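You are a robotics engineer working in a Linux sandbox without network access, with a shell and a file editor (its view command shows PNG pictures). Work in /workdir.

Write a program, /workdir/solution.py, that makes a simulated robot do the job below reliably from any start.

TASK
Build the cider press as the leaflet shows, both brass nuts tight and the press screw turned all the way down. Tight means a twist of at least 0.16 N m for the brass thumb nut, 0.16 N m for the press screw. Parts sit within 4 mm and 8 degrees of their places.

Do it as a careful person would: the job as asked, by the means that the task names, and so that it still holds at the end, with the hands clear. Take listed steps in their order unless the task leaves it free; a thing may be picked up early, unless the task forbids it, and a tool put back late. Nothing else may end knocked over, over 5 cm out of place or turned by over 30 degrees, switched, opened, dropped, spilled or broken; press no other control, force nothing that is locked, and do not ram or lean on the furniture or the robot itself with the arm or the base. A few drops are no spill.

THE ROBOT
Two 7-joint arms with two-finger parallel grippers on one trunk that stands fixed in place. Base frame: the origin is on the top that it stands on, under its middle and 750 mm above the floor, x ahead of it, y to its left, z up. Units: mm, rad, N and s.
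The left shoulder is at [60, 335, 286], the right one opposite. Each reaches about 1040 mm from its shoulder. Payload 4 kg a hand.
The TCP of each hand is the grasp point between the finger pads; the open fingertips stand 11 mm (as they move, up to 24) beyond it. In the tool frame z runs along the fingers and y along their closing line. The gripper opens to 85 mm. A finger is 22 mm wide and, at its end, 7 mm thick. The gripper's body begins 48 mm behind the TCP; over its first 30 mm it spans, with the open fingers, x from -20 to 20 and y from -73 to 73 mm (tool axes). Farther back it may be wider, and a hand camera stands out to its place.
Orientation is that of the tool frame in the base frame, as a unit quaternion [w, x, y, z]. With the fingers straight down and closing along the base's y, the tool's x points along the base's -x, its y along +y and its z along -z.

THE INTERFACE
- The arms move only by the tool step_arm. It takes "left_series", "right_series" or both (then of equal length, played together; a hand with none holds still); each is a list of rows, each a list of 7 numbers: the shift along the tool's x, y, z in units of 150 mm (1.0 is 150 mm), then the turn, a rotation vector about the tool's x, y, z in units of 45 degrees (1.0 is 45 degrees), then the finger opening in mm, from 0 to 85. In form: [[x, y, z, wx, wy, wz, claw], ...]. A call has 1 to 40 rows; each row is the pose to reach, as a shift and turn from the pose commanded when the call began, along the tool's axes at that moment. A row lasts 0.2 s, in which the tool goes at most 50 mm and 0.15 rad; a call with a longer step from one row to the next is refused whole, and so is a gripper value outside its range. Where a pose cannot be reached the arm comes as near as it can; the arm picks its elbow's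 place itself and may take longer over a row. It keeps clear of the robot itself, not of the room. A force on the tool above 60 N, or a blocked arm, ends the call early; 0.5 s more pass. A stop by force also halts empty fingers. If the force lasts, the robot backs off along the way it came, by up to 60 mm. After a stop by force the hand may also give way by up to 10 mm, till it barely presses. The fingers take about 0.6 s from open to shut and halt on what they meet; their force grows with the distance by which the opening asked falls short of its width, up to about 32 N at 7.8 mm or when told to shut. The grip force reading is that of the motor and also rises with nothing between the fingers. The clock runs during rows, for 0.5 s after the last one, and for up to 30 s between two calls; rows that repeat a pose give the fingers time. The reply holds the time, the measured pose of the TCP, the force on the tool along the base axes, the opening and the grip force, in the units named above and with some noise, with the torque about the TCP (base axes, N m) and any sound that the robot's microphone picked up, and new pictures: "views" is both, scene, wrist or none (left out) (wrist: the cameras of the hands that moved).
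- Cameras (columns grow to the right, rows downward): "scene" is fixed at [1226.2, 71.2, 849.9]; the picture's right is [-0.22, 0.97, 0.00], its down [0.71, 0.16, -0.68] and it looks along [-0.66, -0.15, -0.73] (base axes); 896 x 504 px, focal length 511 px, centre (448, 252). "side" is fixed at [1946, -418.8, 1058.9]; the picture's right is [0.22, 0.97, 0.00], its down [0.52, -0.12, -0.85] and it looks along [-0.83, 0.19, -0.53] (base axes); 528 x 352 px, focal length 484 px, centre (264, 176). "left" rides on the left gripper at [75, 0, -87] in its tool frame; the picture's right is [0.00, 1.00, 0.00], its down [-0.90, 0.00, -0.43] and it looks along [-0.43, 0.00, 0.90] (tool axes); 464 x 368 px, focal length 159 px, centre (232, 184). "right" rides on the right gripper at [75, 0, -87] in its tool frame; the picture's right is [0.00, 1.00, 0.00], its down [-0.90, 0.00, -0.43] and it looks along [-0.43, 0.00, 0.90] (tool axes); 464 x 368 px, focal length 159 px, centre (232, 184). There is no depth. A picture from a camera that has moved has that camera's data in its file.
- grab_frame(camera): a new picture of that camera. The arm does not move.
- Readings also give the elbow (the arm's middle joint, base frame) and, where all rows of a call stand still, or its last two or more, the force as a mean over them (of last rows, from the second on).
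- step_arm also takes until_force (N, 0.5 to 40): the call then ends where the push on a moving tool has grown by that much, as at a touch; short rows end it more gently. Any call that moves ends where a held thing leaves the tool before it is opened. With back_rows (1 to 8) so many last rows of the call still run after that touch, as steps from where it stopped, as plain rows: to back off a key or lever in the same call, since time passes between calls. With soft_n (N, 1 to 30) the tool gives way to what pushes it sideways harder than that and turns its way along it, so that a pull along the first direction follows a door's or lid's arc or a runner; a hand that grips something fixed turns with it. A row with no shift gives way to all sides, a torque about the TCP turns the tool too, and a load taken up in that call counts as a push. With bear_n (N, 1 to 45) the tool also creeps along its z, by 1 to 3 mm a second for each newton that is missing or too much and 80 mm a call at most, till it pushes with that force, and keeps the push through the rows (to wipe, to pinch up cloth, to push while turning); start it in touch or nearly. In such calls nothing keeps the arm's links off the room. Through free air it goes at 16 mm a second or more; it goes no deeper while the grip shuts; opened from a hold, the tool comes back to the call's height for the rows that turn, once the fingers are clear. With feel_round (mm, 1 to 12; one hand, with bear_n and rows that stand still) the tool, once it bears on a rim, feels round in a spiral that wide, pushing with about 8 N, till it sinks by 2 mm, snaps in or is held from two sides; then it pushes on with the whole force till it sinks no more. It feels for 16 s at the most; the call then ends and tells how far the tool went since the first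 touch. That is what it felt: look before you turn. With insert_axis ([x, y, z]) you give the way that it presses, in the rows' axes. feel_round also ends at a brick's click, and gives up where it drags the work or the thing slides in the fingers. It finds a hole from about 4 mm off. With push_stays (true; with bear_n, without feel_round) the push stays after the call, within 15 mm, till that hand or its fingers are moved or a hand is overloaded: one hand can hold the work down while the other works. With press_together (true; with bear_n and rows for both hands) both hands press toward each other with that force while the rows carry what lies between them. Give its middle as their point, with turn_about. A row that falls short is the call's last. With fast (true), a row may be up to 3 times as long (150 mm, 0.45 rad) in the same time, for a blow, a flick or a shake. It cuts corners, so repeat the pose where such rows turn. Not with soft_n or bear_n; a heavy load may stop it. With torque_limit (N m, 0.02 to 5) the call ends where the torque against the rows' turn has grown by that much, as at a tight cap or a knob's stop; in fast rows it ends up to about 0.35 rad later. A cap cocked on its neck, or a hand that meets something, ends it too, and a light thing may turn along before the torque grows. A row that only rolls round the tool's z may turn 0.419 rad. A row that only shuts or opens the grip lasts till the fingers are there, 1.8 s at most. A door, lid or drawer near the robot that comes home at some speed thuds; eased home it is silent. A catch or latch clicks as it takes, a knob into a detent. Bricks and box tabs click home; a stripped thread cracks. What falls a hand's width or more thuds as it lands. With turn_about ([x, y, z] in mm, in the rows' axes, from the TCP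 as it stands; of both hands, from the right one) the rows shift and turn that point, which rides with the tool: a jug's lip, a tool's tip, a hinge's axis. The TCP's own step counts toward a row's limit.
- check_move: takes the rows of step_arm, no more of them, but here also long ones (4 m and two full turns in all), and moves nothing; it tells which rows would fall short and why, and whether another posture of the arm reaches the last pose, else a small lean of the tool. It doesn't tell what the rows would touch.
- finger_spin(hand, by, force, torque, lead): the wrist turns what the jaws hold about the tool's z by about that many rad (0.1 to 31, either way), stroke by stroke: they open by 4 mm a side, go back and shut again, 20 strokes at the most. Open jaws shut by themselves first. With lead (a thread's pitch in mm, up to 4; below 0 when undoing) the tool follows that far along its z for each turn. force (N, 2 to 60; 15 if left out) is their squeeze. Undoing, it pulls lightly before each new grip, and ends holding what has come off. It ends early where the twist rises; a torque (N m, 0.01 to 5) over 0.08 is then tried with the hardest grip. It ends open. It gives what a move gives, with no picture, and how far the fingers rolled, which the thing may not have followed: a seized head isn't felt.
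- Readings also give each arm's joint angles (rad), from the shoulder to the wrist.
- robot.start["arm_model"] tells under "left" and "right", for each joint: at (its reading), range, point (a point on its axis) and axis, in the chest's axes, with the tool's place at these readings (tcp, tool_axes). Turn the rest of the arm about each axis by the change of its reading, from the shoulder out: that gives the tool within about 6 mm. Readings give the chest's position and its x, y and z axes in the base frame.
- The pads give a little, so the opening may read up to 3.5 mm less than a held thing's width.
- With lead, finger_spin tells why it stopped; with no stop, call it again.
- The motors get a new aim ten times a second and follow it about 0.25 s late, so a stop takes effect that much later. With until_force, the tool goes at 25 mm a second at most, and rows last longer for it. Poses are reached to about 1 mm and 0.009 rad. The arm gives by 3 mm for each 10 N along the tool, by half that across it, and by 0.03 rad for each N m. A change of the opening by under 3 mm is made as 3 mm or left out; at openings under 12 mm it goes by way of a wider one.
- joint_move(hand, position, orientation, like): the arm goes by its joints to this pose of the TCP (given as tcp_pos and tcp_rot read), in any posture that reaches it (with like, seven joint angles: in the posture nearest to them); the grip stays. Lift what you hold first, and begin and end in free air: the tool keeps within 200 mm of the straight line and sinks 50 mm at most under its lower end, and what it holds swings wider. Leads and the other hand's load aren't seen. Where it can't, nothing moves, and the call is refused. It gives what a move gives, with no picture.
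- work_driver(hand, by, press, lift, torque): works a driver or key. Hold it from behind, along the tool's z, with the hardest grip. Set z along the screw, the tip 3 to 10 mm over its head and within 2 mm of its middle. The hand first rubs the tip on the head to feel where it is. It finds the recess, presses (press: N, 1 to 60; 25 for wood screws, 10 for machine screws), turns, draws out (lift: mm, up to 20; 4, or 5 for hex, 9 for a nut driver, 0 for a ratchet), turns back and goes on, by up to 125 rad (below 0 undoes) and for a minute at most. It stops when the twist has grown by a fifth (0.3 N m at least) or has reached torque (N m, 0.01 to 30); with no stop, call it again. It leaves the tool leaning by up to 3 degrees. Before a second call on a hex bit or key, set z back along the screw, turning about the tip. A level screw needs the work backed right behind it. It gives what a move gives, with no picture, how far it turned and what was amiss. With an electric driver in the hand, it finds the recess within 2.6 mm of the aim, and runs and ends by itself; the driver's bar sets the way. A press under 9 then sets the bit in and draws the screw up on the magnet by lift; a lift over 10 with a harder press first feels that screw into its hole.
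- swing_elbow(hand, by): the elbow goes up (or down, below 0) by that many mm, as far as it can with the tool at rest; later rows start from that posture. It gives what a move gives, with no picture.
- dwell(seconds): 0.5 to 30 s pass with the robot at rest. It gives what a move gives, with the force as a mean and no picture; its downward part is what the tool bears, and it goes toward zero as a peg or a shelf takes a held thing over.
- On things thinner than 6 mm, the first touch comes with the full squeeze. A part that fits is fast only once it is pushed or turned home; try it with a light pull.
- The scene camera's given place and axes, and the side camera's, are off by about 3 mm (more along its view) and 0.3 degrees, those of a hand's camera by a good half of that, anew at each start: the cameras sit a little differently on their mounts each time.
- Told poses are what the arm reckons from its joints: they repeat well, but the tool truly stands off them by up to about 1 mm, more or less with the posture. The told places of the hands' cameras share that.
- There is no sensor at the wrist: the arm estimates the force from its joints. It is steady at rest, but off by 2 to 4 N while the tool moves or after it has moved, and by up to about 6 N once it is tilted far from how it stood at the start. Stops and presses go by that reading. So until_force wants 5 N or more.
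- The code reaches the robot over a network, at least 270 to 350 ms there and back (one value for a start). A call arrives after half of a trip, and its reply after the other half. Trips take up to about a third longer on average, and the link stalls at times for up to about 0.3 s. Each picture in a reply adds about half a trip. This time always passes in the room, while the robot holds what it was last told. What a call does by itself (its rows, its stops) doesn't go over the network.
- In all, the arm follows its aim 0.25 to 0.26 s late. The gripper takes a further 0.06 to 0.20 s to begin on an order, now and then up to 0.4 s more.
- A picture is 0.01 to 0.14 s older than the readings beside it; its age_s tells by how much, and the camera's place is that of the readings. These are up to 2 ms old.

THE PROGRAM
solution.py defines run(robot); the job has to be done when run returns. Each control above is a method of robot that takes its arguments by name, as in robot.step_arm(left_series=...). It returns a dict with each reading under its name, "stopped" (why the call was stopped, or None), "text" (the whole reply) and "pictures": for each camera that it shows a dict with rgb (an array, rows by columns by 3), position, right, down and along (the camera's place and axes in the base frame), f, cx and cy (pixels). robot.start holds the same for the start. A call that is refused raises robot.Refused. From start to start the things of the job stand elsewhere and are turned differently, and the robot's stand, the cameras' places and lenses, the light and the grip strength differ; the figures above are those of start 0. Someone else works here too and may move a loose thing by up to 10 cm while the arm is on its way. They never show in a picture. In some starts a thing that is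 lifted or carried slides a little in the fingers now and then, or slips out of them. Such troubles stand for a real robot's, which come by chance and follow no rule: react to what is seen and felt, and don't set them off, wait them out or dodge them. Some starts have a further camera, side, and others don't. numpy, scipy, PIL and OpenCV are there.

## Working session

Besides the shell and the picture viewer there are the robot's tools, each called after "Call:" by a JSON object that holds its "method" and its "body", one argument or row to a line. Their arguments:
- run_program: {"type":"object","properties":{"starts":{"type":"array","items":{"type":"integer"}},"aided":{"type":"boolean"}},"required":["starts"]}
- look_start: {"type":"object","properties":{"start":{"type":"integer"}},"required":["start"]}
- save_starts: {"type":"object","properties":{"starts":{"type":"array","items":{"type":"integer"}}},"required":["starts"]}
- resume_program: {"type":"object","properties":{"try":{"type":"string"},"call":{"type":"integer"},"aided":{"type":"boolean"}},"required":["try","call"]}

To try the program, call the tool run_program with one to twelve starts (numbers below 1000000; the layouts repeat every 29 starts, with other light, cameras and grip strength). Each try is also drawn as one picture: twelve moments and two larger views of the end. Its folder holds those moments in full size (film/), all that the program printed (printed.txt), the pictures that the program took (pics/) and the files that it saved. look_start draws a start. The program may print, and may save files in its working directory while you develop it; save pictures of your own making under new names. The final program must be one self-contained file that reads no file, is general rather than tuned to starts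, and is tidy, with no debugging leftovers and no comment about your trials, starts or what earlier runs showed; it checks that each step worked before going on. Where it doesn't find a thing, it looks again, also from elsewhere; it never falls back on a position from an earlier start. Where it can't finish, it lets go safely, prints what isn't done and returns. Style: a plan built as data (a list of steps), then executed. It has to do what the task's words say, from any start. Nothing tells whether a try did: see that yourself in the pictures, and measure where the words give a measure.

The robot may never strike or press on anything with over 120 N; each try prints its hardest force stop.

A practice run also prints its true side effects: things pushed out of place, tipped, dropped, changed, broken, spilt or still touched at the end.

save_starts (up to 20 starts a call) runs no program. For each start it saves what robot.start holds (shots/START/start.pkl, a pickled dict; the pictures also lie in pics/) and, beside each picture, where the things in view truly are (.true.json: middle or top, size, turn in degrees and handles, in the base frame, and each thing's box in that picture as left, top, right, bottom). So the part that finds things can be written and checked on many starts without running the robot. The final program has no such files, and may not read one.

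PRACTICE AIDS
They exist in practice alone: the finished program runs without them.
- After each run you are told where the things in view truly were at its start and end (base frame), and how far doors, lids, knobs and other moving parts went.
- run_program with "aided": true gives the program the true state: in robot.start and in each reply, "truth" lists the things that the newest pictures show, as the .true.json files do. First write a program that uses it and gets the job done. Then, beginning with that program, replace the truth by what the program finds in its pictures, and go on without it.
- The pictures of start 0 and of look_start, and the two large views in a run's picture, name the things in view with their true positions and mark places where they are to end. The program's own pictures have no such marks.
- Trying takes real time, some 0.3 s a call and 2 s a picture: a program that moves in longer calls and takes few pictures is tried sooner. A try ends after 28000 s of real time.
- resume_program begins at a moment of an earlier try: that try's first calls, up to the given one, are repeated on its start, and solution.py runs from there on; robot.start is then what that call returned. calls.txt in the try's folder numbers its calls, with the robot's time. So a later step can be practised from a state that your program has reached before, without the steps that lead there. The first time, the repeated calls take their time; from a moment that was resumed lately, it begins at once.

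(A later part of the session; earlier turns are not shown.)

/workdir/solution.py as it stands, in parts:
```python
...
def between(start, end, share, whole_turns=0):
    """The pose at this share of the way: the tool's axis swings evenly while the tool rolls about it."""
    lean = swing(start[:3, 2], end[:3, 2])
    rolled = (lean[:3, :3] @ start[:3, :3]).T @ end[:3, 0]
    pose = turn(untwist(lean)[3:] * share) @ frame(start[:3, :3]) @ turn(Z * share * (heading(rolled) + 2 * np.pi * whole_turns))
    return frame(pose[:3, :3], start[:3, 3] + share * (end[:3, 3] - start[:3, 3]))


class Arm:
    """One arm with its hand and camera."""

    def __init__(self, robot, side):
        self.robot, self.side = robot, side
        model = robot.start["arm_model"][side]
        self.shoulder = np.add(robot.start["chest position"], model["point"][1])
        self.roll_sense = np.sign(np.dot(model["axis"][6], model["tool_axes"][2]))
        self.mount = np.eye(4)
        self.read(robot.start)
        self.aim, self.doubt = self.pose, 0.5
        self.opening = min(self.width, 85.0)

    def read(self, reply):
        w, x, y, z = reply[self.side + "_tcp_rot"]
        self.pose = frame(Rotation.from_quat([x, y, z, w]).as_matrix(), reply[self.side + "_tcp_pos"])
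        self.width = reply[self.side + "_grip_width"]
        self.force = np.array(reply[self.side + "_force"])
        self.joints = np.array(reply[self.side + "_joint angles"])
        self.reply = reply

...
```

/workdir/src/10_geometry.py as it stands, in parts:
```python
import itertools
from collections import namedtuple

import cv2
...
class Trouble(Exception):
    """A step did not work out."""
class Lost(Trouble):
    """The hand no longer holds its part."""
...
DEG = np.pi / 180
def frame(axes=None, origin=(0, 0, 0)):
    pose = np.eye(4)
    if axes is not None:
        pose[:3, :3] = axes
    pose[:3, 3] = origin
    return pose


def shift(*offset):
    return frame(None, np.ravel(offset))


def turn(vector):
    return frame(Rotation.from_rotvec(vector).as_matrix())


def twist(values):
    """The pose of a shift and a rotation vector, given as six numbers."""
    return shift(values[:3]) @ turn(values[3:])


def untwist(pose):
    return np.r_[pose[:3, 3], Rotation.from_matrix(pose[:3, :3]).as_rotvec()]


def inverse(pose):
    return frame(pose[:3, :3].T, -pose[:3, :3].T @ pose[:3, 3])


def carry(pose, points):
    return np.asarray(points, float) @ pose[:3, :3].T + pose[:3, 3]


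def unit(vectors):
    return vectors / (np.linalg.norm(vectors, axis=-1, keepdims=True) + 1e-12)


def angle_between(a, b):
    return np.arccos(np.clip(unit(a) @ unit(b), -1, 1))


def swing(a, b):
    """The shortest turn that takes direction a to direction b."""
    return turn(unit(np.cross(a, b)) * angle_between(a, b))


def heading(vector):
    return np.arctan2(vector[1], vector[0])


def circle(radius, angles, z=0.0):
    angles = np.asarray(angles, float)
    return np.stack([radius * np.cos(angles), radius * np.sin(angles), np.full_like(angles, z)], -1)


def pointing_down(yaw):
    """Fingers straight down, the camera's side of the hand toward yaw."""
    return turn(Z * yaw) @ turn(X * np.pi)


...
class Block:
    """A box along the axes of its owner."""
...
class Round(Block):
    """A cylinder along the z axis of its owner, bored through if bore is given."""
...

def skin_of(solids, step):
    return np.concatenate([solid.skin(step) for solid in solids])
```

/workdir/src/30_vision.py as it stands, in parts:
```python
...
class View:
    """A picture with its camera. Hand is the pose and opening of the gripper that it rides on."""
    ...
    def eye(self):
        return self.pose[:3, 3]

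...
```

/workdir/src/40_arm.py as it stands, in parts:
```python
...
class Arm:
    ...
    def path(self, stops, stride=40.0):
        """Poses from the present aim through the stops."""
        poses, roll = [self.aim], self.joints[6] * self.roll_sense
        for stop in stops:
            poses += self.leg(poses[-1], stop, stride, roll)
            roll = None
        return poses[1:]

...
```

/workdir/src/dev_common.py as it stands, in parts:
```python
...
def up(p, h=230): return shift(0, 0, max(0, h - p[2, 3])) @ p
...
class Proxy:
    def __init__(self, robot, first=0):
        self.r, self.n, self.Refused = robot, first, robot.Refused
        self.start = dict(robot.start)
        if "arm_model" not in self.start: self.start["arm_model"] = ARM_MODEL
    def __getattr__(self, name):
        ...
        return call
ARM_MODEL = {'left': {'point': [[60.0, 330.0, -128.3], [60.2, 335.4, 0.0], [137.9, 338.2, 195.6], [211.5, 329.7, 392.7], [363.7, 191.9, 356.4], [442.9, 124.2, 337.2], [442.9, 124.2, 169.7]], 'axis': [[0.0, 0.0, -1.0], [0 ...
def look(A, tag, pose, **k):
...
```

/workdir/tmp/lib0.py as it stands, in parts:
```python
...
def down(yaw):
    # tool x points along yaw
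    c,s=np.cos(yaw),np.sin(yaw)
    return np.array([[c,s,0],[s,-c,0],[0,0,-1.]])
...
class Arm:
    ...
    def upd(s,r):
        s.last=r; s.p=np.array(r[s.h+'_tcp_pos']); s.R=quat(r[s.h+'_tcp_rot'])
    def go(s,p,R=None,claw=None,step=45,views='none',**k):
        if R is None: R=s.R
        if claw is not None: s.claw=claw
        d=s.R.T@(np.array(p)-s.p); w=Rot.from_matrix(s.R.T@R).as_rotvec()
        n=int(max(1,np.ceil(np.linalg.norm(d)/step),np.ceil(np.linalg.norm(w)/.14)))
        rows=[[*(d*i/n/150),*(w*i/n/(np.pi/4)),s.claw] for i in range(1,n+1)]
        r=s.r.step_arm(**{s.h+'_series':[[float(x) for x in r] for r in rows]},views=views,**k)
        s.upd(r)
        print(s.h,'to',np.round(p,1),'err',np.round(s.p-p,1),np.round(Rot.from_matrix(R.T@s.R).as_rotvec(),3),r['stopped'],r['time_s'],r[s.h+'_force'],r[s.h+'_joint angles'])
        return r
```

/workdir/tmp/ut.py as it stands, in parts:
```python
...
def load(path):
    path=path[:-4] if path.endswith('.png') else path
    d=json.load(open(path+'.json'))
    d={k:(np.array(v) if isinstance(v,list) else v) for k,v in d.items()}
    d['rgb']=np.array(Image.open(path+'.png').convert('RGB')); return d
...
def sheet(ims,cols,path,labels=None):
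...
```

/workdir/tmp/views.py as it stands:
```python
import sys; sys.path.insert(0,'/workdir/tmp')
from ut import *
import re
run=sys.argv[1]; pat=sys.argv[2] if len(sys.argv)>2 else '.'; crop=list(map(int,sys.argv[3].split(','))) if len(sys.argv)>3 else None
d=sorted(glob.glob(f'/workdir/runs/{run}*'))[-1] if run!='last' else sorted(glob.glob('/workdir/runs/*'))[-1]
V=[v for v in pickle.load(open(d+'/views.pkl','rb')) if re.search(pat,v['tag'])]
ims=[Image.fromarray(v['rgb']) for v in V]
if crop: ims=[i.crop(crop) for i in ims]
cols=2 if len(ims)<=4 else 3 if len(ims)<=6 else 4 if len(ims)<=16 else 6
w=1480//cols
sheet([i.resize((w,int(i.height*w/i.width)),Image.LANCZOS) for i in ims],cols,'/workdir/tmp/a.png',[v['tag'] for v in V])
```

```bash
cd /workdir && python - <<'E'
import sys; sys.path.insert(0,'tmp')
from ut import *
ims=[];lab=[]
for s in (4,6,9,12,13,17,19,23,26):
    p=glob.glob(f'shots/{s}/pics/*scene.png')[0]
    ims.append(Image.open(p).convert('RGB').crop((330,90,830,500))); lab.append(s)
sheet(ims,3,'tmp/a.png',lab)
for r in ('006_start0','006_start4'):
    d=pickle.load(open(f'runs/{r}/data.pkl','rb'))
    print(type(d), len(d), (d.keys() if isinstance(d,dict) else [x.get('tag') for x in d]))
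for r in sorted(glob.glob('runs/0*/views.pkl')):
    print(r,[v['tag'] for v in pickle.load(open(r,'rb'))])
E
ls shots/4 shots/4/pics; cat src/dev_collect.py
```

```text
<class 'dict'> 2 dict_keys(['right', 'left'])
<class 'dict'> 2 dict_keys(['right', 'left'])
runs/007_start0/views.pkl ['pre0', 'hov0', 'post0', 'pre1', 'hov1', 'post1', 'pre2', 'hov2', 'post2', 'pre3', 'hov3', 'post3', 'pre4', 'hov4', 'post4', 'pre5', 'hov5', 'post5', 'pre6', 'hov6', 'post6', 'pre7', 'hov7', 'post7', 'pre8', 'hov8', 'post8', 'pre9', 'hov9', 'post9', 'pre10', 'hov10', 'post10', 'pre11', 'hov11', 'post11']
runs/008_start0/views.pkl ['pre10', 'hov10', 'pre11', 'hov11', 'hoop1', 'hoop2', 'hoopgrip', 'hooplift', 'hoophov', 'hoopdown']
runs/009_start0/views.pkl ['hooprel', 'hoopup', 'plunger1', 'plunger2', 'plungerlift', 'plungerhov', 'plungerdown', 'plungerup', 'cap1', 'cap2', 'caplift', 'caphov', 'capdown', 'capup', 'beam1', 'beam2', 'beamlift', 'beamhov', 'beamdown', 'beamup']
runs/010_start0/views.pkl ['B0', 'B1', 'B2', 'B3', 'A0', 'A1', 'A2', 'A3', 'S0', 'S1', 'S2', 'S3']
runs/011_start0/views.pkl ['Bat', 'Blift', 'Bstaged', 'Bheld', 'Bhov', 'Bdown', 'Bspin0', 'Bup']
runs/012_start0/views.pkl ['Bat', 'Blift', 'Bstaged', 'Bheld', 'Bhov', 'Bdown', 'Bspin0', 'Bspin1', 'Bspin2', 'Bup', 'Aat', 'Alift', 'Astaged', 'Aheld', 'Ahov', 'Adown', 'Aspin0', 'Aspin1', 'Aspin2', 'Aup']
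runs/013_start0/views.pkl ['pre', 'at', 'lift', 'hov', 'down', 'stand', 'held', 'hov2', 'down2', 'spin0', 'spin1', 'spin2', 'up']
runs/014_start1/views.pkl []
runs/014_start10/views.pkl []
runs/014_start2/views.pkl []
runs/014_start3/views.pkl []
runs/014_start4/views.pkl []
runs/014_start5/views.pkl []
runs/014_start7/views.pkl []
runs/014_start8/views.pkl []
shots/4:
pics
start.pkl

shots/4/pics:
000_left.json
000_left.png
000_left.true.json
000_right.json
000_right.png
000_right.true.json
000_scene.json
000_scene.png
000_scene.true.json
000_side.json
000_side.png
000_side.true.json

import pickle
def camera_at(eye, yaw, lean=0.0):
    pose = pointing_down(yaw) @ turn(Y * lean)
    return frame(pose[:3, :3], eye - pose[:3, :3] @ CAMERA_PLACE)

def run(robot):
    L, R = Arm(robot, "left"), Arm(robot, "right")
    views = [View(p, hand=(a.pose, a.width) if a else None) for p, a in
             ((p, {"left": L, "right": R}.get(n)) for n, p in robot.start["pictures"].items())]
    press = find_press(views)
    B = Bench(); B.things["press"] = (press, FIXTURES)
    B.things["any"] = (np.eye(4), [Block((-1000,2000),(-1000,1000),(0,95))])
    yaw0 = heading(press[:3, 0])
    data = {}
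    L.opening = R.opening = 20
    L.move(shift(400, 440, 380) @ pointing_down(-1.0))
    skin = hand_skin(20)
    for A in (R, L):
        vs = []
        out = heading(press[:3, 3] - A.shoulder)
        def look(u, v, h, yaw, lean=0):
            pose = camera_at(carry(press, (u, v, h)), yaw * DEG, lean * DEG)
            while B.room(skin, [pose]) < 12: pose = shift(0, 0, 10) @ pose
            up = lambda p: shift(0, 0, max(0, 230 - p[2, 3])) @ p
            s = A.move(up(A.aim), up(pose), pose, look=True)
            print(A.side, u, v, round(pose[2,3]+87), round(yaw), s, np.round(A.posture(pose), 2), A.joints[[2,5,6]], np.round(untwist(inverse(pose) @ A.pose), 3)[:3], A.force)
            vs.append(A.view(A.reply))
        A.move(shift(0, 0, 330 - A.pose[2, 3]) @ A.aim)
        sgn = np.sign(A.joints[6] * A.roll_sense)
        look(0, 0, 340, out / DEG - sgn * 110)
        A.follow(robot.swing_elbow(hand=A.side, by=200))
        look(0, 0, 220, out / DEG - sgn * 100)
        look(0, 0, 220, out / DEG)
        look(0, 0, 220, out / DEG + sgn * 100)
        look(0, 0, 380, out / DEG + sgn * 70, 15)
        fit = fit_sieve(vs[:1], press, A.mount, 12)
        if fit: fit = fit_sieve(vs, fit[0], A.mount, 6, 1)
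        if fit:
            press, A.mount = fit
            print("FIT", np.round(untwist(press), 4), np.round(untwist(A.mount), 4))
        else: print("NOFIT")
        for v in vs: v.pose = v.told @ A.mount
        y0 = yaw0 / DEG
        if A is R:
            look(-170, -100, 330, y0-90)
            look(-300, -80, 300, y0-90)
            look(-260, 0, 300, y0)
            look(-120, -40, 330, y0+60)
            A.move(shift(400, -440, 380) @ pointing_down(1.0))
        else:
            look(200, -110, 330, y0-90)
            look(260, 20, 240, y0-90)
            look(300, -100, 300, y0+200, -15)
            look(340, 0, 300, y0+200, -15)
        data[A.side] = (press, A.mount, [dict(told=v.told, pose=v.pose, rgb=v.rgb.astype("u1"), hand=v.hand, f=v.focal) for v in vs])
    pickle.dump(data, open("data.pkl", "wb"))
```

View /workdir/tmp/a.png

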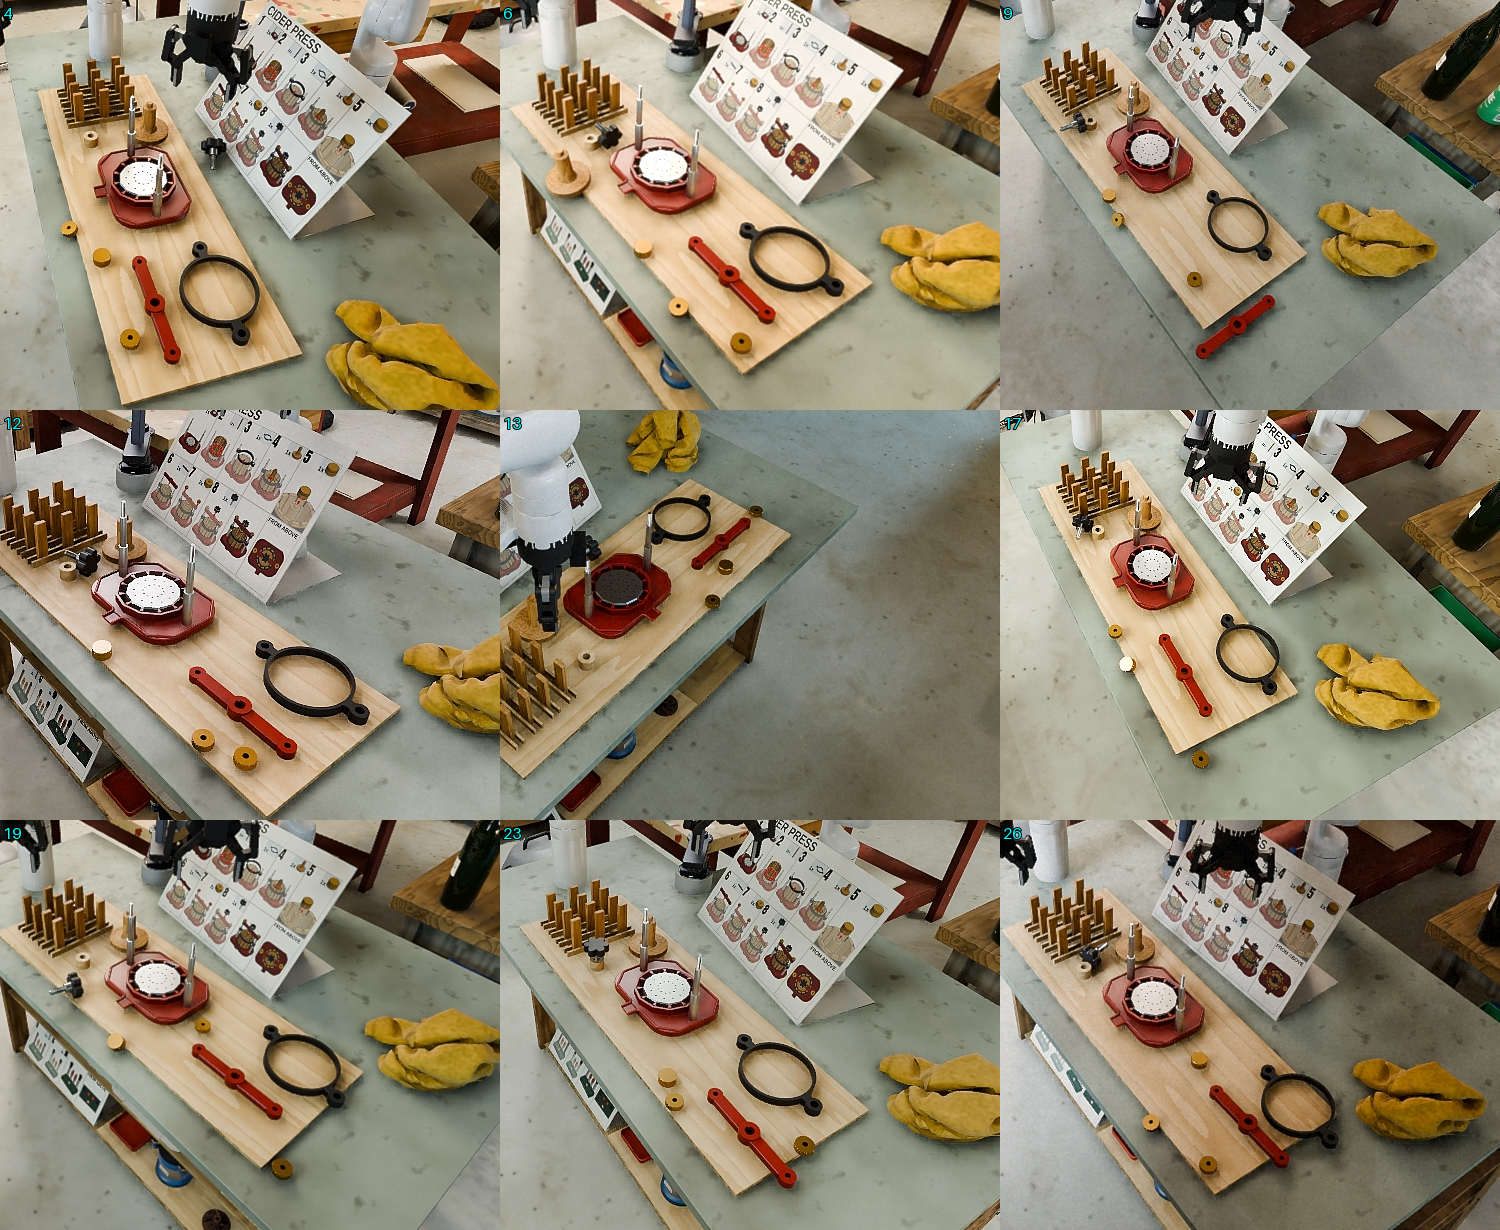

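```bash
cd /workdir && python - <<'E'
import sys; sys.path.insert(0,'tmp')
from ut import *
d=pickle.load(open('runs/006_start4/data.pkl','rb'))
ims=[v['rgb'] for s in ('right','left') for v in d[s][2]]
ims=[Image.fromarray(i).resize((370,293),Image.LANCZOS) for i in ims]
sheet(ims,4,'tmp/a.png',list(range(len(ims))))
E
python tmp/views.py 007 '(pre|hov|post)(0|5|9)$'; cp tmp/a.png tmp/b.png; python - <<'E'
import sys; sys.path.insert(0,'/workdir/tmp')
from ut import *
d=pickle.load(open('/workdir/runs/006_start4/data.pkl','rb'))
ims=[v['rgb'] for s in ('right','left') for v in d[s][2]]
ims=[Image.fromarray(i).resize((370,293),Image.LANCZOS) for i in ims]
sheet(ims,4,'/workdir/tmp/a.png',list(range(len(ims))))
E
```

```text
(no output)
```

View /workdir/tmp/a.png

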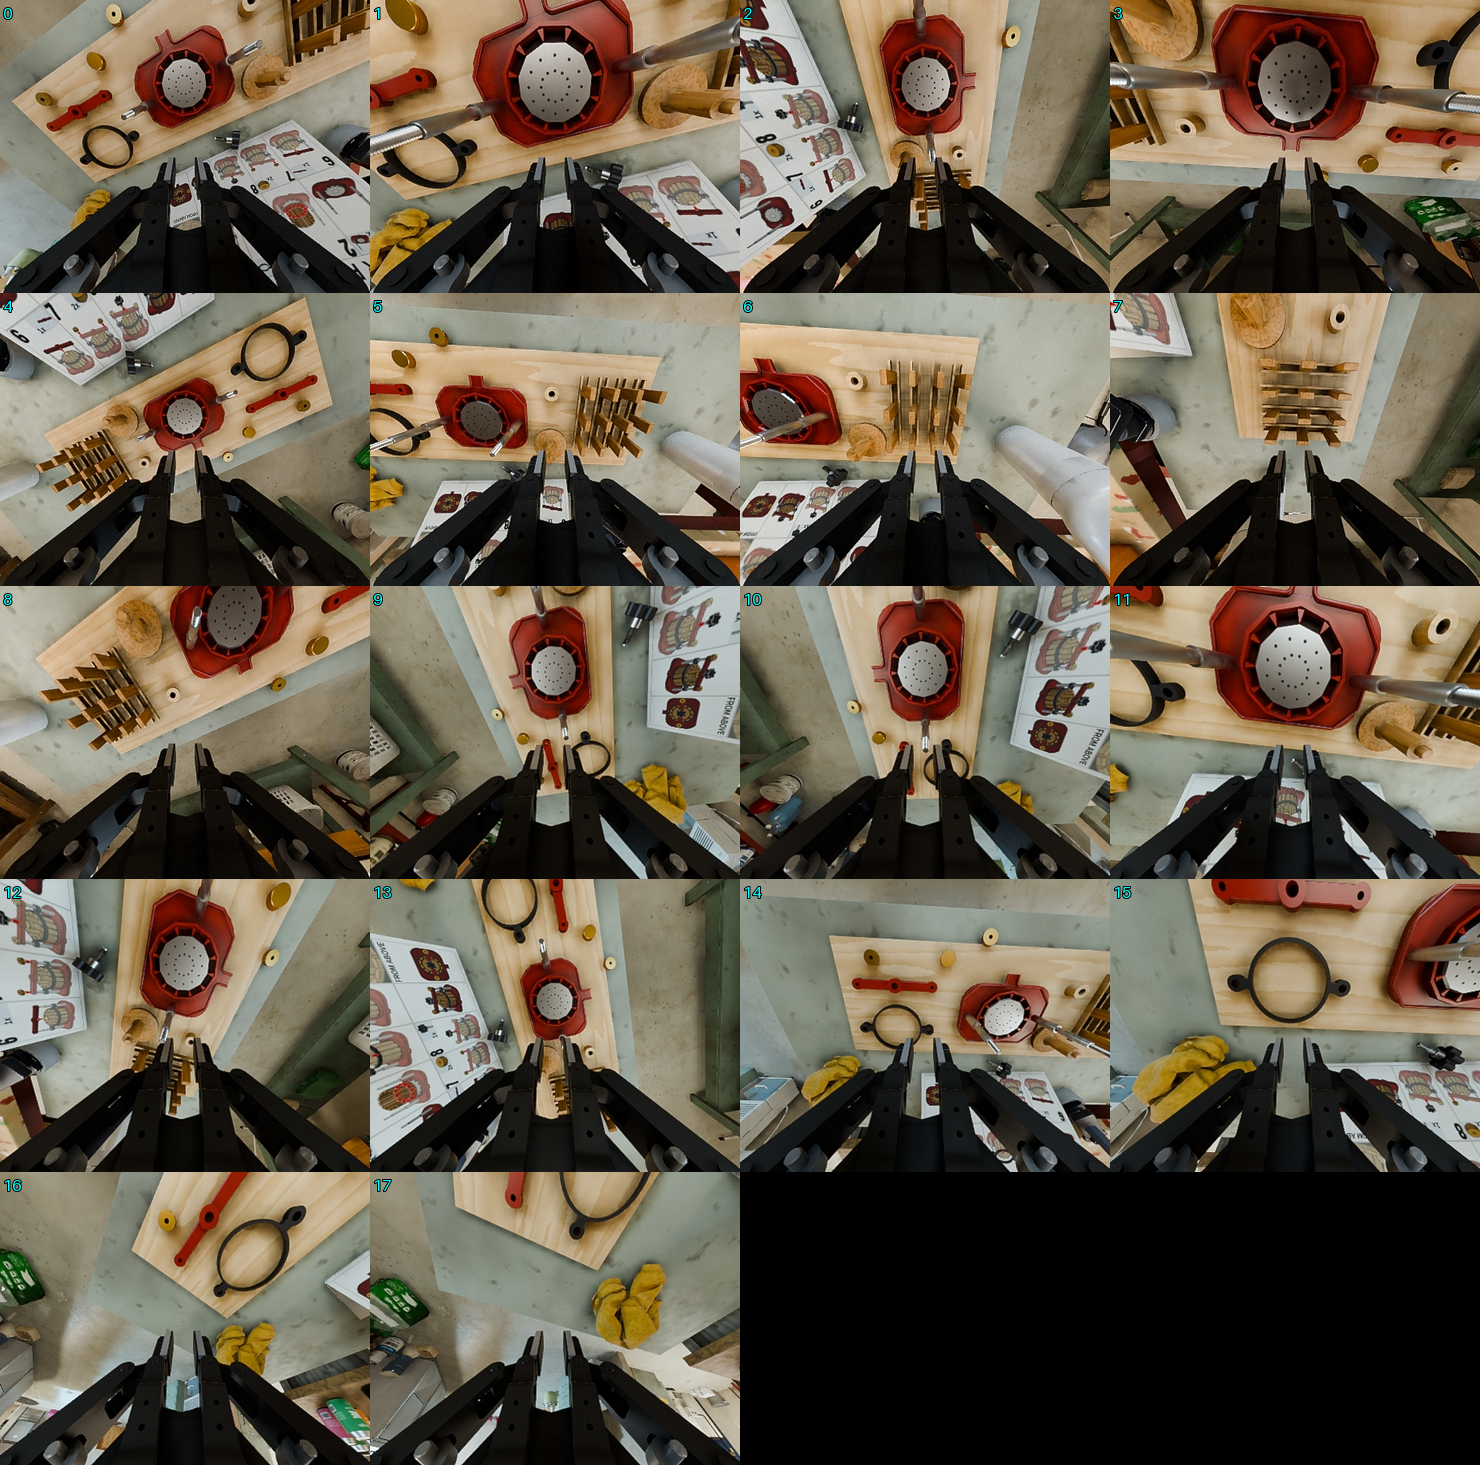

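View /workdir/tmp/b.png

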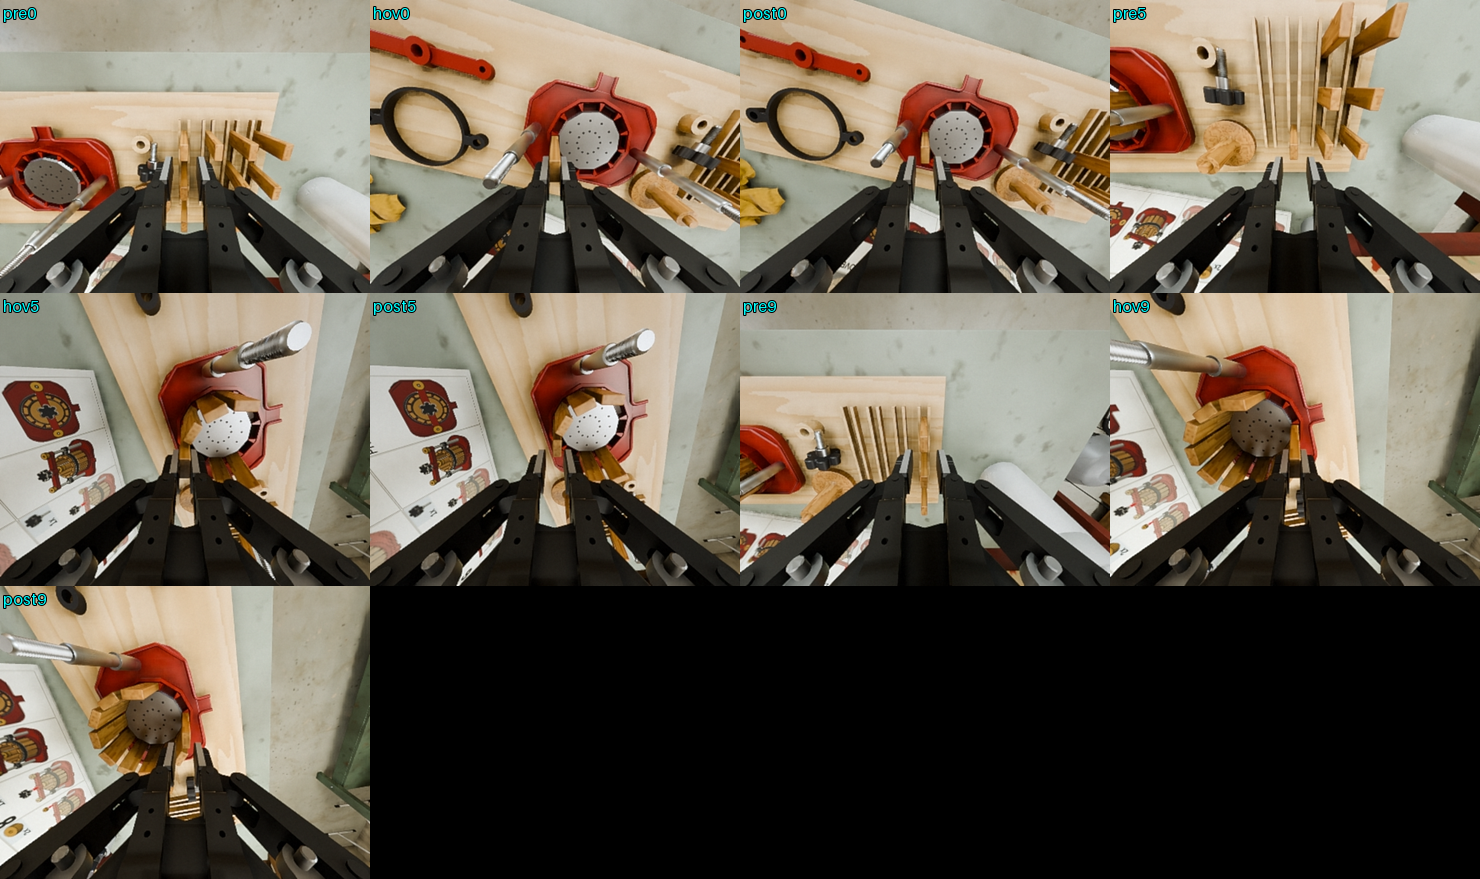

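```bash
cd /workdir && mkdir -p old && cp -r src old/src_v1 && mv src/dev_t[2-7].py src/dev_staves.py src/dev_collect.py old/ && python - <<'E'
import re
p='src/10_geometry.py'
s=open(p).read()
s=s.replace('''import itertools
from collections import namedtuple
''','''import functools
import itertools
from collections import namedtuple
''')
s=s.replace('''def carry(pose, points):
    return np.asarray(points, float) @ pose[:3, :3].T + pose[:3, 3]
''','''def carry(pose, points):
    return np.asarray(points, float) @ pose[:3, :3].T + pose[:3, 3]


def carry_each(poses, points):
    """The points as each of the poses carries them."""
    return points @ np.swapaxes(poses[..., :3, :3], -1, -2) + poses[..., None, :3, 3]
''')
s=s.replace('''    return np.arccos(np.clip(unit(a) @ unit(b), -1, 1))''','''    return np.arccos(np.clip((unit(a) * unit(b)).sum(-1), -1, 1))''')
s=s.replace('''def circle(radius''','''def all_round(count):
    return np.arange(count) * 2 * np.pi / count


def circle(radius''')
s=s.replace('''def skin_of(solids, step):''','''def bounds_of(solids):
    return Block(*zip(np.min([solid.low for solid in solids], 0), np.max([solid.high for solid in solids], 0)))


def skin_of(solids, step):''')
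open(p,'w').write(s)
E
cat > src/20_kit.py <<'E'


# ---------------------------------------------------------------- the hand

CAMERA_PLACE = np.array([75.0, 0.0, -87.0])
PAD_THICKNESS = 13.5
WRIST_SOLIDS = [Round(40, (-150, -92)), Round(46, (-330, -150)), Block((-58, -30), (-19, 19), (-119, -82)),
                Block((38, 101), (-21, 21), (-122, -79)), Block((35, 72), (-46, 46), (-180, -148))]


def fingertip(width):
    """How far the fingertips stand beyond the TCP at this opening."""
    return np.sqrt(57.15 ** 2 - (width / 2 - 6) ** 2) - 33.0


def finger_solids(width):
    gap, tip, span = width / 2, fingertip(width), 65 + 8 * width / 85
    solids = [Block((-19.5, 19.5), (-span, span), (-95, -46))]
    for side in (-1, 1):
        solids += [Block((-11, 11), (side * gap, side * (gap + PAD_THICKNESS)), (tip - 38, tip)),
                   Block((-14.5, 14.5), (side * gap, side * (gap + 31)), (tip - 52, tip - 36)),
                   Block((-19.5, 19.5), (side * 0.8 * gap, side * min(span, gap + 42)), (-47, tip - 50))]
    return solids


@functools.lru_cache
def hand_skin(width):
    """Points on the hand, each with the room to keep round it as a fourth number."""
    wrist, fingers = skin_of(WRIST_SOLIDS, 13), skin_of(finger_solids(width), 5.5)
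    return np.r_[np.insert(wrist, 3, 5.0, 1), np.insert(fingers, 3, 0.0, 1)]


# ---------------------------------------------------------------- the kit
# The press's frame lies on the table under the middle of the sieve plate, with x through
# the two posts and the spout toward -y. A loose part's frame lies in the middle of its foot.

BOARD_TOP, SIEVE_TOP, HOOP_SEAT, BEAM_SEAT, POST_TOP = 9.0, 42.0, 92.0, 151.0, 181.0
SLOT_ANGLES = all_round(12) + 15 * DEG
SLOT_RADIUS, SLOT_FLOOR = 53.0, 27.0
SIEVE_HOLES = np.concatenate([circle(radius, SLOT_ANGLES, SIEVE_TOP) for radius in (18, 34)])
POST_PLACES = ((-86.0, 0.0), (86.0, 0.0))
STAND_PLACE = (-165.0, -70.0)
RACK_COLUMNS, RACK_ROWS = (-239, -281, -323, -365), (-80, -20, 40)

BOARD = Block((-400, 400), (-156, 134), (0, BOARD_TOP))
TRAY = [Block((-110, 110), (-42, 42), (9, 29)), Block((-76, 76), (-76, 76), (9, 29)),
        Block((-14, 14), (-100, -76), (9, 29)), Round(67, (9, SIEVE_TOP))]
TRAY += [Round(36, (9, 29), at) for at in itertools.product((-74, 74), (-41, 41))]
POSTS = [Round(radius, z, at) for at in POST_PLACES
         for radius, z in ((8, (22, HOOP_SEAT)), (6, (HOOP_SEAT, BEAM_SEAT)), (4, (BEAM_SEAT, POST_TOP)))]
STAND = [Round(15.5, (9, 36), STAND_PLACE, bore=6.75)]
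RAILS = [Block((x + 5.5 * side, x + 11 * side), (-110, 70), (9, 30)) for x in RACK_COLUMNS for side in (-1, 1)]

# Where the pads meet a part, the yaw of the hand there, how far the fingertips
# go past that point, the part's width there, and how much worse than the best hold it is.
Hold = namedtuple("Hold", "point yaw depth width cost")


class Kind:
    """A sort of thing: its shape and colour, the turns that leave it the same (twins), the ways to
    hold it, and the tilts and spins (degrees) in which it may be found lying."""

    def __init__(self, name, colour, solids, twins=(np.eye(4),), holds=(), lies=()):
        self.name, self.colour, self.solids, self.holds, self.lies = name, colour, solids, holds, lies
        self.twins = np.array(twins)
        self.bounds = bounds_of(solids)
        self.skin = skin_of(solids, 6)


def spun(count, flip_height=None):
    """Even turns about z; with flip_height, the same again upside down."""
    flips = [np.eye(4)] + ([shift(0, 0, flip_height) @ turn(X * np.pi)] if flip_height else [])
    return [flip @ turn(Z * angle) for flip in flips for angle in all_round(count)]


STAVE = Kind("stave", "warm", [Block((-5, 5), (-11, 11), (0, 88))], spun(2, 88),
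             [Hold((0, 0, 77), 90 * DEG, 11, 10, 0), Hold((0, 0, 79), 0, 7, 22, 0.3)])
HOOP = Kind("hoop", "dark",
            [Round(66, (0, 16), bore=61)] + [Round(13.25, (0, 16), at, bore=6.45) for at in POST_PLACES]
            + [Block((63 * side, 76 * side), (-7.75, 7.75), (0, 16)) for side in (-1, 1)], spun(2, 16),
            [Hold(circle(63.5, angle, 8), angle + side * 90 * DEG, 3, 6, abs(angle - 90 * DEG) / 3)
             for angle in np.arange(45, 136, 15) * DEG for side in (-1, 1)])
PLUNGER = Kind("plunger", "warm", [Round(45, (0, 12.5)), Round(15, (12.5, 78)), Round(6.5, (78, 88))], spun(24),
               [Hold((0, 0, 68), 0, 10, 30, 0)])
CAP = Kind("cap", "warm", [Round(16, (0, 16))], spun(24), [Hold((0, 0, 8), 0, 5, 32, 0)])
BEAM = Kind("beam", "red",
            [Round(17, (0, 18), bore=7.75)] + [Round(12.75, (0, 14), at, bore=4.25) for at in POST_PLACES]
            + [Block((12 * side, 80 * side), (-10.75, 10.75), (0, 14)) for side in (-1, 1)], spun(2),
            [Hold((0, 0, 9), 0, 6, 34, 0)] + [Hold((32, 0, 7), yaw, 4, 21.5, 0.5) for yaw in (0, np.pi)])
NUT = Kind("nut", "warm", [Round(15, (4.5, 15.5), bore=4), Round(8, (0, 4.5), bore=4)], spun(24),
           [Hold((0, 0, 10), 0, 6, 28.5, 0)])
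SCREW = Kind("screw", "dark",
             [Round(21, (46, 64))] + [Round(8, (46, 64), at[:2]) for at in circle(19, all_round(6))]
             + [Round(9.5, (32, 46)), Round(5, (0, 32))], spun(6),
             [Hold((0, 0, 55), 0, 8, 49, 0), Hold((0, 0, 55), 90 * DEG, 9, 54.5, 0.1)])

LEAFLET_LEAN = turn(-X * 29.5 * DEG)
LEAFLET = Kind("leaflet", "pale", [Block((-210, 210), (0, 2), (0, 302))])
E
cat > src/40_arm.py <<'E'


# ---------------------------------------------------------------- moving

UPPER_ARM, FOREARM, WRIST_TO_TCP, LINK_RADIUS = 421.0, 314.0, 310.0, 46.0
Posture = namedtuple("Posture", "elbow wrist length bend roll")
Load = namedtuple("Load", "kind pose width")


def roll_between(start, end):
    """The roll about the tool's axis that is left once that axis has swung into place."""
    return heading((swing(start[:3, 2], end[:3, 2]) @ start)[:3, :3].T @ end[:3, 0])


def between(start, end, share, roll):
    """The pose at this share of the way: the tool's axis swings evenly while the tool rolls about it."""
    lean = untwist(swing(start[:3, 2], end[:3, 2]))[3:]
    attitude = turn(lean * share) @ start @ turn(Z * share * roll)
    return frame(attitude[:3, :3], start[:3, 3] + share * (end[:3, 3] - start[:3, 3]))


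class Arm:
    """One arm with its hand and camera."""

    def __init__(self, robot, side):
        self.robot, self.side = robot, side
        model = robot.start["arm_model"][side]
        self.shoulder = np.add(robot.start["chest position"], model["point"][1])
        self.swivel_sense = np.sign(model["axis"][0][2])
        self.roll_sense = np.sign(np.dot(model["axis"][6], model["tool_axes"][2]))
        outward = np.sign(self.shoulder[1])
        self.home = shift(self.shoulder + (340, 105 * outward, 94)) @ pointing_down(-outward)
        self.mount = np.eye(4)
        self.load = None
        self.follow(robot.start)
        self.opening = min(self.width, 85.0)

    def follow(self, reply, wanted=None):
        """Takes in the readings, and keeps track of the commanded pose (aim), from which the next rows count.
        Tells whether the wanted pose was reached."""
        w, x, y, z = reply[self.side + "_tcp_rot"]
        self.pose = frame(Rotation.from_quat([x, y, z, w]).as_matrix(), reply[self.side + "_tcp_pos"])
        self.width = reply[self.side + "_grip_width"]
        self.elbow = np.array(reply[self.side + "_elbow"])
        self.joints = np.array(reply[self.side + "_joint angles"])
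        self.reply = reply
        off = None if wanted is None else untwist(inverse(wanted) @ self.pose)
        if off is None or np.abs(off / np.repeat([4, 0.04], 3)).max() > 1:
            self.aim, self.doubt = self.pose, 1.0
            return False
        self.doubt = min(1.0, self.doubt + np.linalg.norm(wanted[:3, 3] - self.aim[:3, 3]) / 800)
        self.aim = wanted @ twist(off * self.doubt)
        self.doubt = max(0.2, self.doubt / (1 + self.doubt))
        return True

    def look(self):
        picture = self.robot.grab_frame(camera=self.side)["pictures"][self.side]
        return View(picture, self.mount, (self.pose, self.width))

    def posture(self, poses):
        """How the arm stands at these poses, with its elbow up."""
        wrist = poses[..., :3, 3] - WRIST_TO_TCP * poses[..., :3, 2]
        length = np.linalg.norm(wrist - self.shoulder, axis=-1, keepdims=True)
        out = (wrist - self.shoulder) / length
        along = np.clip((length ** 2 + UPPER_ARM ** 2 - FOREARM ** 2) / (2 * length), -UPPER_ARM, UPPER_ARM)
        elbow = self.shoulder + along * out + np.sqrt(UPPER_ARM ** 2 - along ** 2) * unit(Z - out * out[..., 2:])
        x, y, z = np.einsum("...i,...ij->j...", unit(wrist - elbow), poses[..., :3, :3])
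        return Posture(elbow, wrist, length[..., 0], np.arccos(np.clip(z, -1, 1)), -np.arctan2(y, x))

    def ease(self, poses):
        """How well the arm reaches these poses: below 0 not at all, 1 with room to spare."""
        _, _, length, bend, roll = self.posture(poses)
        return np.min([np.ones_like(length), (722 - length) / 60, (length - 260) / 40, (bend - 0.3) / 0.3,
                       (1.95 - bend) / 0.2, (2.7 - np.abs(roll)) / 0.5], 0)

    def body(self, poses, opening, load=None):
        """Points on the arm, the hand and its load at these poses, each with the room to keep round it."""
        poses, skin = np.array(poses), hand_skin(round(opening))
        if load:
            skin = np.r_[skin, np.insert(carry(load.pose, load.kind.skin), 3, 0.0, 1)]
        hand = np.c_[carry_each(poses, skin[:, :3]).reshape(-1, 3), np.tile(skin[:, 3], len(poses))]
        elbow, wrist = self.posture(poses)[:2]
        links = np.r_[np.linspace(0.7 * self.shoulder + 0.3 * elbow, elbow, 10), np.linspace(elbow, wrist, 10)]
        return np.r_[hand, np.insert(links.reshape(-1, 3), 3, LINK_RADIUS, 1)]

    def raised(self, pose, height):
        """The pose lifted to at least this height, and drawn in as far as the arm's reach then asks."""
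        if pose[2, 3] >= height:
            return pose
        pose = shift(0, 0, height - pose[2, 3]) @ pose
        inward = unit((self.shoulder - self.posture(pose).wrist) * (1, 1, 0))
        while self.posture(pose).length > 705:
            pose = shift(5 * inward) @ pose
        return pose

    def path(self, stops, stride):
        """Poses from the present aim through the stops, rolling the way that keeps the wrist off its stop."""
        poses, wound = [self.aim], self.joints[6] * self.roll_sense
        for end in stops:
            start, end_roll = poses[-1], self.posture(end).roll
            roll = roll_between(start, end)
            roll += 2 * np.pi * round((end_roll - wound - roll) / (2 * np.pi))
            rows = max(np.linalg.norm(end[:3, 3] - start[:3, 3]) / stride,
                       np.hypot(roll, angle_between(start[:3, 2], end[:3, 2])) / 0.14, 1e-6)
            poses += [between(start, end, share, roll) for share in np.linspace(0, 1, int(np.ceil(rows)) + 1)[1:]]
            wound = end_roll
        return poses[1:]

    def play(self, poses, **options):
        """Runs through the poses, in as many calls as it takes. Tells whether something stopped the arm."""
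        while poses:
            moves = [untwist(inverse(self.aim) @ pose) for pose in poses[:40]]
            count = next((k for k, move in enumerate(moves) if np.linalg.norm(move[3:]) > 2.8), len(moves))
            rows = [[*(move[:3] / 150).tolist(), *(move[3:] / (45 * DEG)).tolist(), float(self.opening)]
                    for move in moves[:count]]
            end, poses = poses[count - 1], poses[count:]
            reply = self.robot.step_arm(views="none", **{self.side + "_series": rows}, **options)
            reached = self.follow(reply, None if reply["stopped"] else end)
            if self.load and self.width < self.load.width - 3:
                name, self.load = self.load.kind.name, None
                raise Lost(f"the {name} slipped out of the fingers")
            if reply["stopped"]:
                return True
            if not reached:
                raise Trouble(f"the {self.side} arm fell short of its pose")
        return False

    def move(self, *stops, stride=35.0, **options):
        """Moves where nothing should be in the way."""
        if self.play(self.path(stops, stride), **options):
            raise Trouble(f"the {self.side} arm was stopped: {self.reply['stopped']}")

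    def creep(self, *stops):
        """Moves slowly between things, and gives up on meeting one."""
        self.move(*stops, stride=8.0, until_force=16)

    def feel(self, stop, force=7):
        """Moves on to a light touch; tells whether there was one."""
        return self.play(self.path([stop], 3.0), until_force=force)

    def grip(self, opening):
        self.opening = opening
        self.play([self.aim])

    def lift_elbow(self):
        sag = self.posture(self.pose).elbow[2] - self.elbow[2]
        if sag > 15:
            self.follow(self.robot.swing_elbow(hand=self.side, by=float(min(2 * sag, 200))))

    def is_tangled(self):
        """Whether the joints stand otherwise than posture takes them to."""
        return min(self.joints[1] + 0.2, self.joints[3], self.joints[5]) < 0 or abs(self.joints[2]) > 2

    def untangle(self):
        """Goes home by the joints, into the posture with the elbow up."""
        _, wrist, _, bend, roll = self.posture(self.home)
        like = [self.swivel_sense * heading(wrist - self.shoulder), 0.1, 0, 1.4, 0, bend, self.roll_sense * roll]
        x, y, z, w = Rotation.from_matrix(self.home[:3, :3]).as_quat().tolist()
        self.follow(self.robot.joint_move(hand=self.side, position=self.home[:3, 3].tolist(),
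                                          orientation=[w, x, y, z], like=[float(angle) for angle in like]))
E
python - <<'E'
import pickle,numpy as np
np.set_printoptions(precision=2,suppress=True,linewidth=200)
for s in range(29):
    d=pickle.load(open(f'/workdir/shots/{s}/start.pkl','rb'))
    print(s, np.array(d['left_tcp_pos']).round(), np.array(d['left_joint angles']), np.array(d['right_tcp_pos']).round(), np.array(d['right_joint angles']), list(d['pictures']).count('side'))
print(d['arm_model']['left']['range'], d['chest position'])
E
```

```text
0 [443. 124. 314.] [ 0.04  0.38 -0.65  1.45  0.23  1.39  2.43] [ 452. -302.  323.] [-0.81  0.58 -1.47  1.55  0.58  1.53  2.48] 1
1 [482. 251. 321.] [-0.5   0.49 -1.09  1.45  0.43  1.47  2.55] [ 499. -336.  244.] [ 0.61  0.47  0.93  1.64 -0.39  1.24 -2.74] 1
2 [440. 135. 314.] [ 0.01  0.36 -0.66  1.48  0.22  1.38  2.46] [ 459. -292.  284.] [-0.76  0.7  -1.53  1.62  0.71  1.5   2.33] 1
3 [436. 145. 348.] [-0.05  0.33 -0.72  1.41  0.22  1.48  2.48] [ 498. -335.  244.] [-0.77  0.89 -1.56  1.59  0.89  1.55  2.34] 1
4 [449.  96. 270.] [ 0.23  0.42 -0.46  1.49  0.19  1.27  2.43] [ 490. -356.  260.] [ 0.69  0.51  1.17  1.64 -0.48  1.32 -2.59] 1
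5 [541.  46. 311.] [ 0.41  0.64 -0.27  0.97  0.16  1.55  2.51] [ 456. -296.  299.] [-0.78  0.66 -1.51  1.6   0.66  1.51  2.39] 1
6 [359. 113. 364.] [ 0.29  0.15 -0.4   1.52  0.06  1.48  2.45] [ 452. -303.  306.] [-0.81  0.64 -1.52  1.59  0.64  1.52  2.41] 1
7 [453.  77. 361.] [ 0.4   0.39 -0.28  1.21  0.1   1.55  2.48] [ 412. -204.  356.] [-0.53  0.34 -1.21  1.52  0.32  1.5   2.46] 1
8 [536.  91. 268.] [ 0.19  0.62 -0.51  1.2   0.29  1.4   2.46] [ 444. -314.  318.] [-0.87  0.6  -1.53  1.59  0.6   1.53  2.46] 1
9 [420. 185. 346.] [-0.13  0.24 -0.66  1.51  0.15  1.44  2.61] [ 498. -335.  244.] [ 0.53  0.43  0.79  1.64 -0.32  1.21 -2.81] 1
10 [457.  56. 369.] [ 0.58  0.41 -0.04  1.14  0.02  1.59  2.53] [ 386. -250.  355.] [ 2.18 -0.53  1.34  1.67  0.51  1.59  2.28] 1
11 [433. 156. 292.] [-0.05  0.34 -0.67  1.58  0.21  1.3   2.49] [ 499. -336.  293.] [ 0.63  0.42  0.96  1.53 -0.35  1.37 -2.78] 1
12 [405. 218. 345.] [-0.67  0.43 -1.44  1.58  0.43  1.51  2.35] [ 499. -336.  244.] [-0.43  0.44 -0.61  1.6   0.27  1.19  2.91] 1
13 [366.  87. 334.] [ 0.45  0.21 -0.27  1.54  0.06  1.4   2.41] [ 374. -267.  319.] [ 2.09 -0.55  1.31  1.81  0.53  1.5   2.28] 1
14 [369.  74. 354.] [ 0.47  0.23 -0.29  1.46  0.07  1.47  2.39] [ 513. -357.  270.] [ 0.65  0.56  1.16  1.54 -0.52  1.39 -2.59] 1
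15 [418. 188. 288.] [-0.22  0.29 -0.77  1.67  0.21  1.26  2.55] [ 499. -336.  288.] [ 0.74  0.52  1.22  1.55 -0.49  1.42 -2.64] 1
16 [537.  82. 286.] [ 0.25  0.61 -0.45  1.13  0.26  1.45  2.48] [ 456. -297.  304.] [-0.79  0.64 -1.5   1.59  0.64  1.51  2.4 ] 1
17 [443. 122. 276.] [ 0.09  0.39 -0.58  1.54  0.22  1.27  2.44] [ 414. -352.  334.] [ 1.96 -0.57  1.41  1.68  0.56  1.56  2.56] 1
18 [366.  87. 346.] [ 0.4   0.21 -0.34  1.51  0.07  1.43  2.4 ] [ 418. -349.  264.] [ 1.02  0.48  1.55  1.85 -0.5   1.32 -2.47] 1
19 [538.  81. 320.] [ 0.2   0.63 -0.58  1.03  0.33  1.57  2.44] [ 471. -271.  283.] [-0.64  0.58 -1.28  1.58  0.56  1.41  2.45] 1
20 [452.  82. 344.] [ 0.37  0.39 -0.3   1.28  0.11  1.5   2.49] [ 382. -256.  354.] [ 2.14 -0.53  1.31  1.69  0.51  1.59  2.29] 1
21 [368.  80. 349.] [ 0.48  0.21 -0.26  1.49  0.05  1.45  2.41] [ 499. -336.  244.] [-0.77  0.84 -1.49  1.59  0.84  1.5   2.39] 1
22 [435. 148. 276.] [-0.04  0.37 -0.69  1.6   0.24  1.26  2.45] [ 418. -192.  337.] [-0.4   0.32 -1.04  1.54  0.28  1.44  2.48] 1
23 [452.  86. 337.] [ 0.33  0.39 -0.34  1.31  0.13  1.47  2.48] [ 365. -280.  360.] [ 2.01 -0.53  1.21  1.72  0.5   1.62  2.31] 1
24 [422. 183. 312.] [-0.17  0.28 -0.73  1.59  0.19  1.34  2.56] [ 500. -335.  245.] [ 0.77  0.61  1.27  1.64 -0.59  1.34 -2.54] 1
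25 [423. 181. 324.] [-0.23  0.29 -0.81  1.56  0.21  1.38  2.53] [ 499. -335.  244.] [ 0.76  0.6   1.26  1.64 -0.58  1.34 -2.55] 1
26 [441. 132. 310.] [ 0.01  0.37 -0.67  1.48  0.23  1.38  2.44] [ 451. -304.  282.] [-0.81  0.72 -1.57  1.65  0.72  1.51  2.33] 1
27 [369.  72. 360.] [ 0.55  0.22 -0.19  1.44  0.04  1.48  2.41] [ 456. -296.  344.] [-0.76  0.51 -1.36  1.48  0.5   1.55  2.56] 1
28 [368.  80. 330.] [ 0.44  0.23 -0.31  1.54  0.07  1.39  2.39] [ 473. -268.  339.] [-0.62  0.53 -1.29  1.43  0.51  1.55  2.5 ] 1
[[-3.05433, 3.05433], [-2.19911, 2.19911], [-3.05433, 3.05433], [0.03491, 2.53073], [-3.05433, 3.05433], [-2.04204, 2.04204], [-3.05433, 3.05433]] [0.2, 0.1, 285.8]
```

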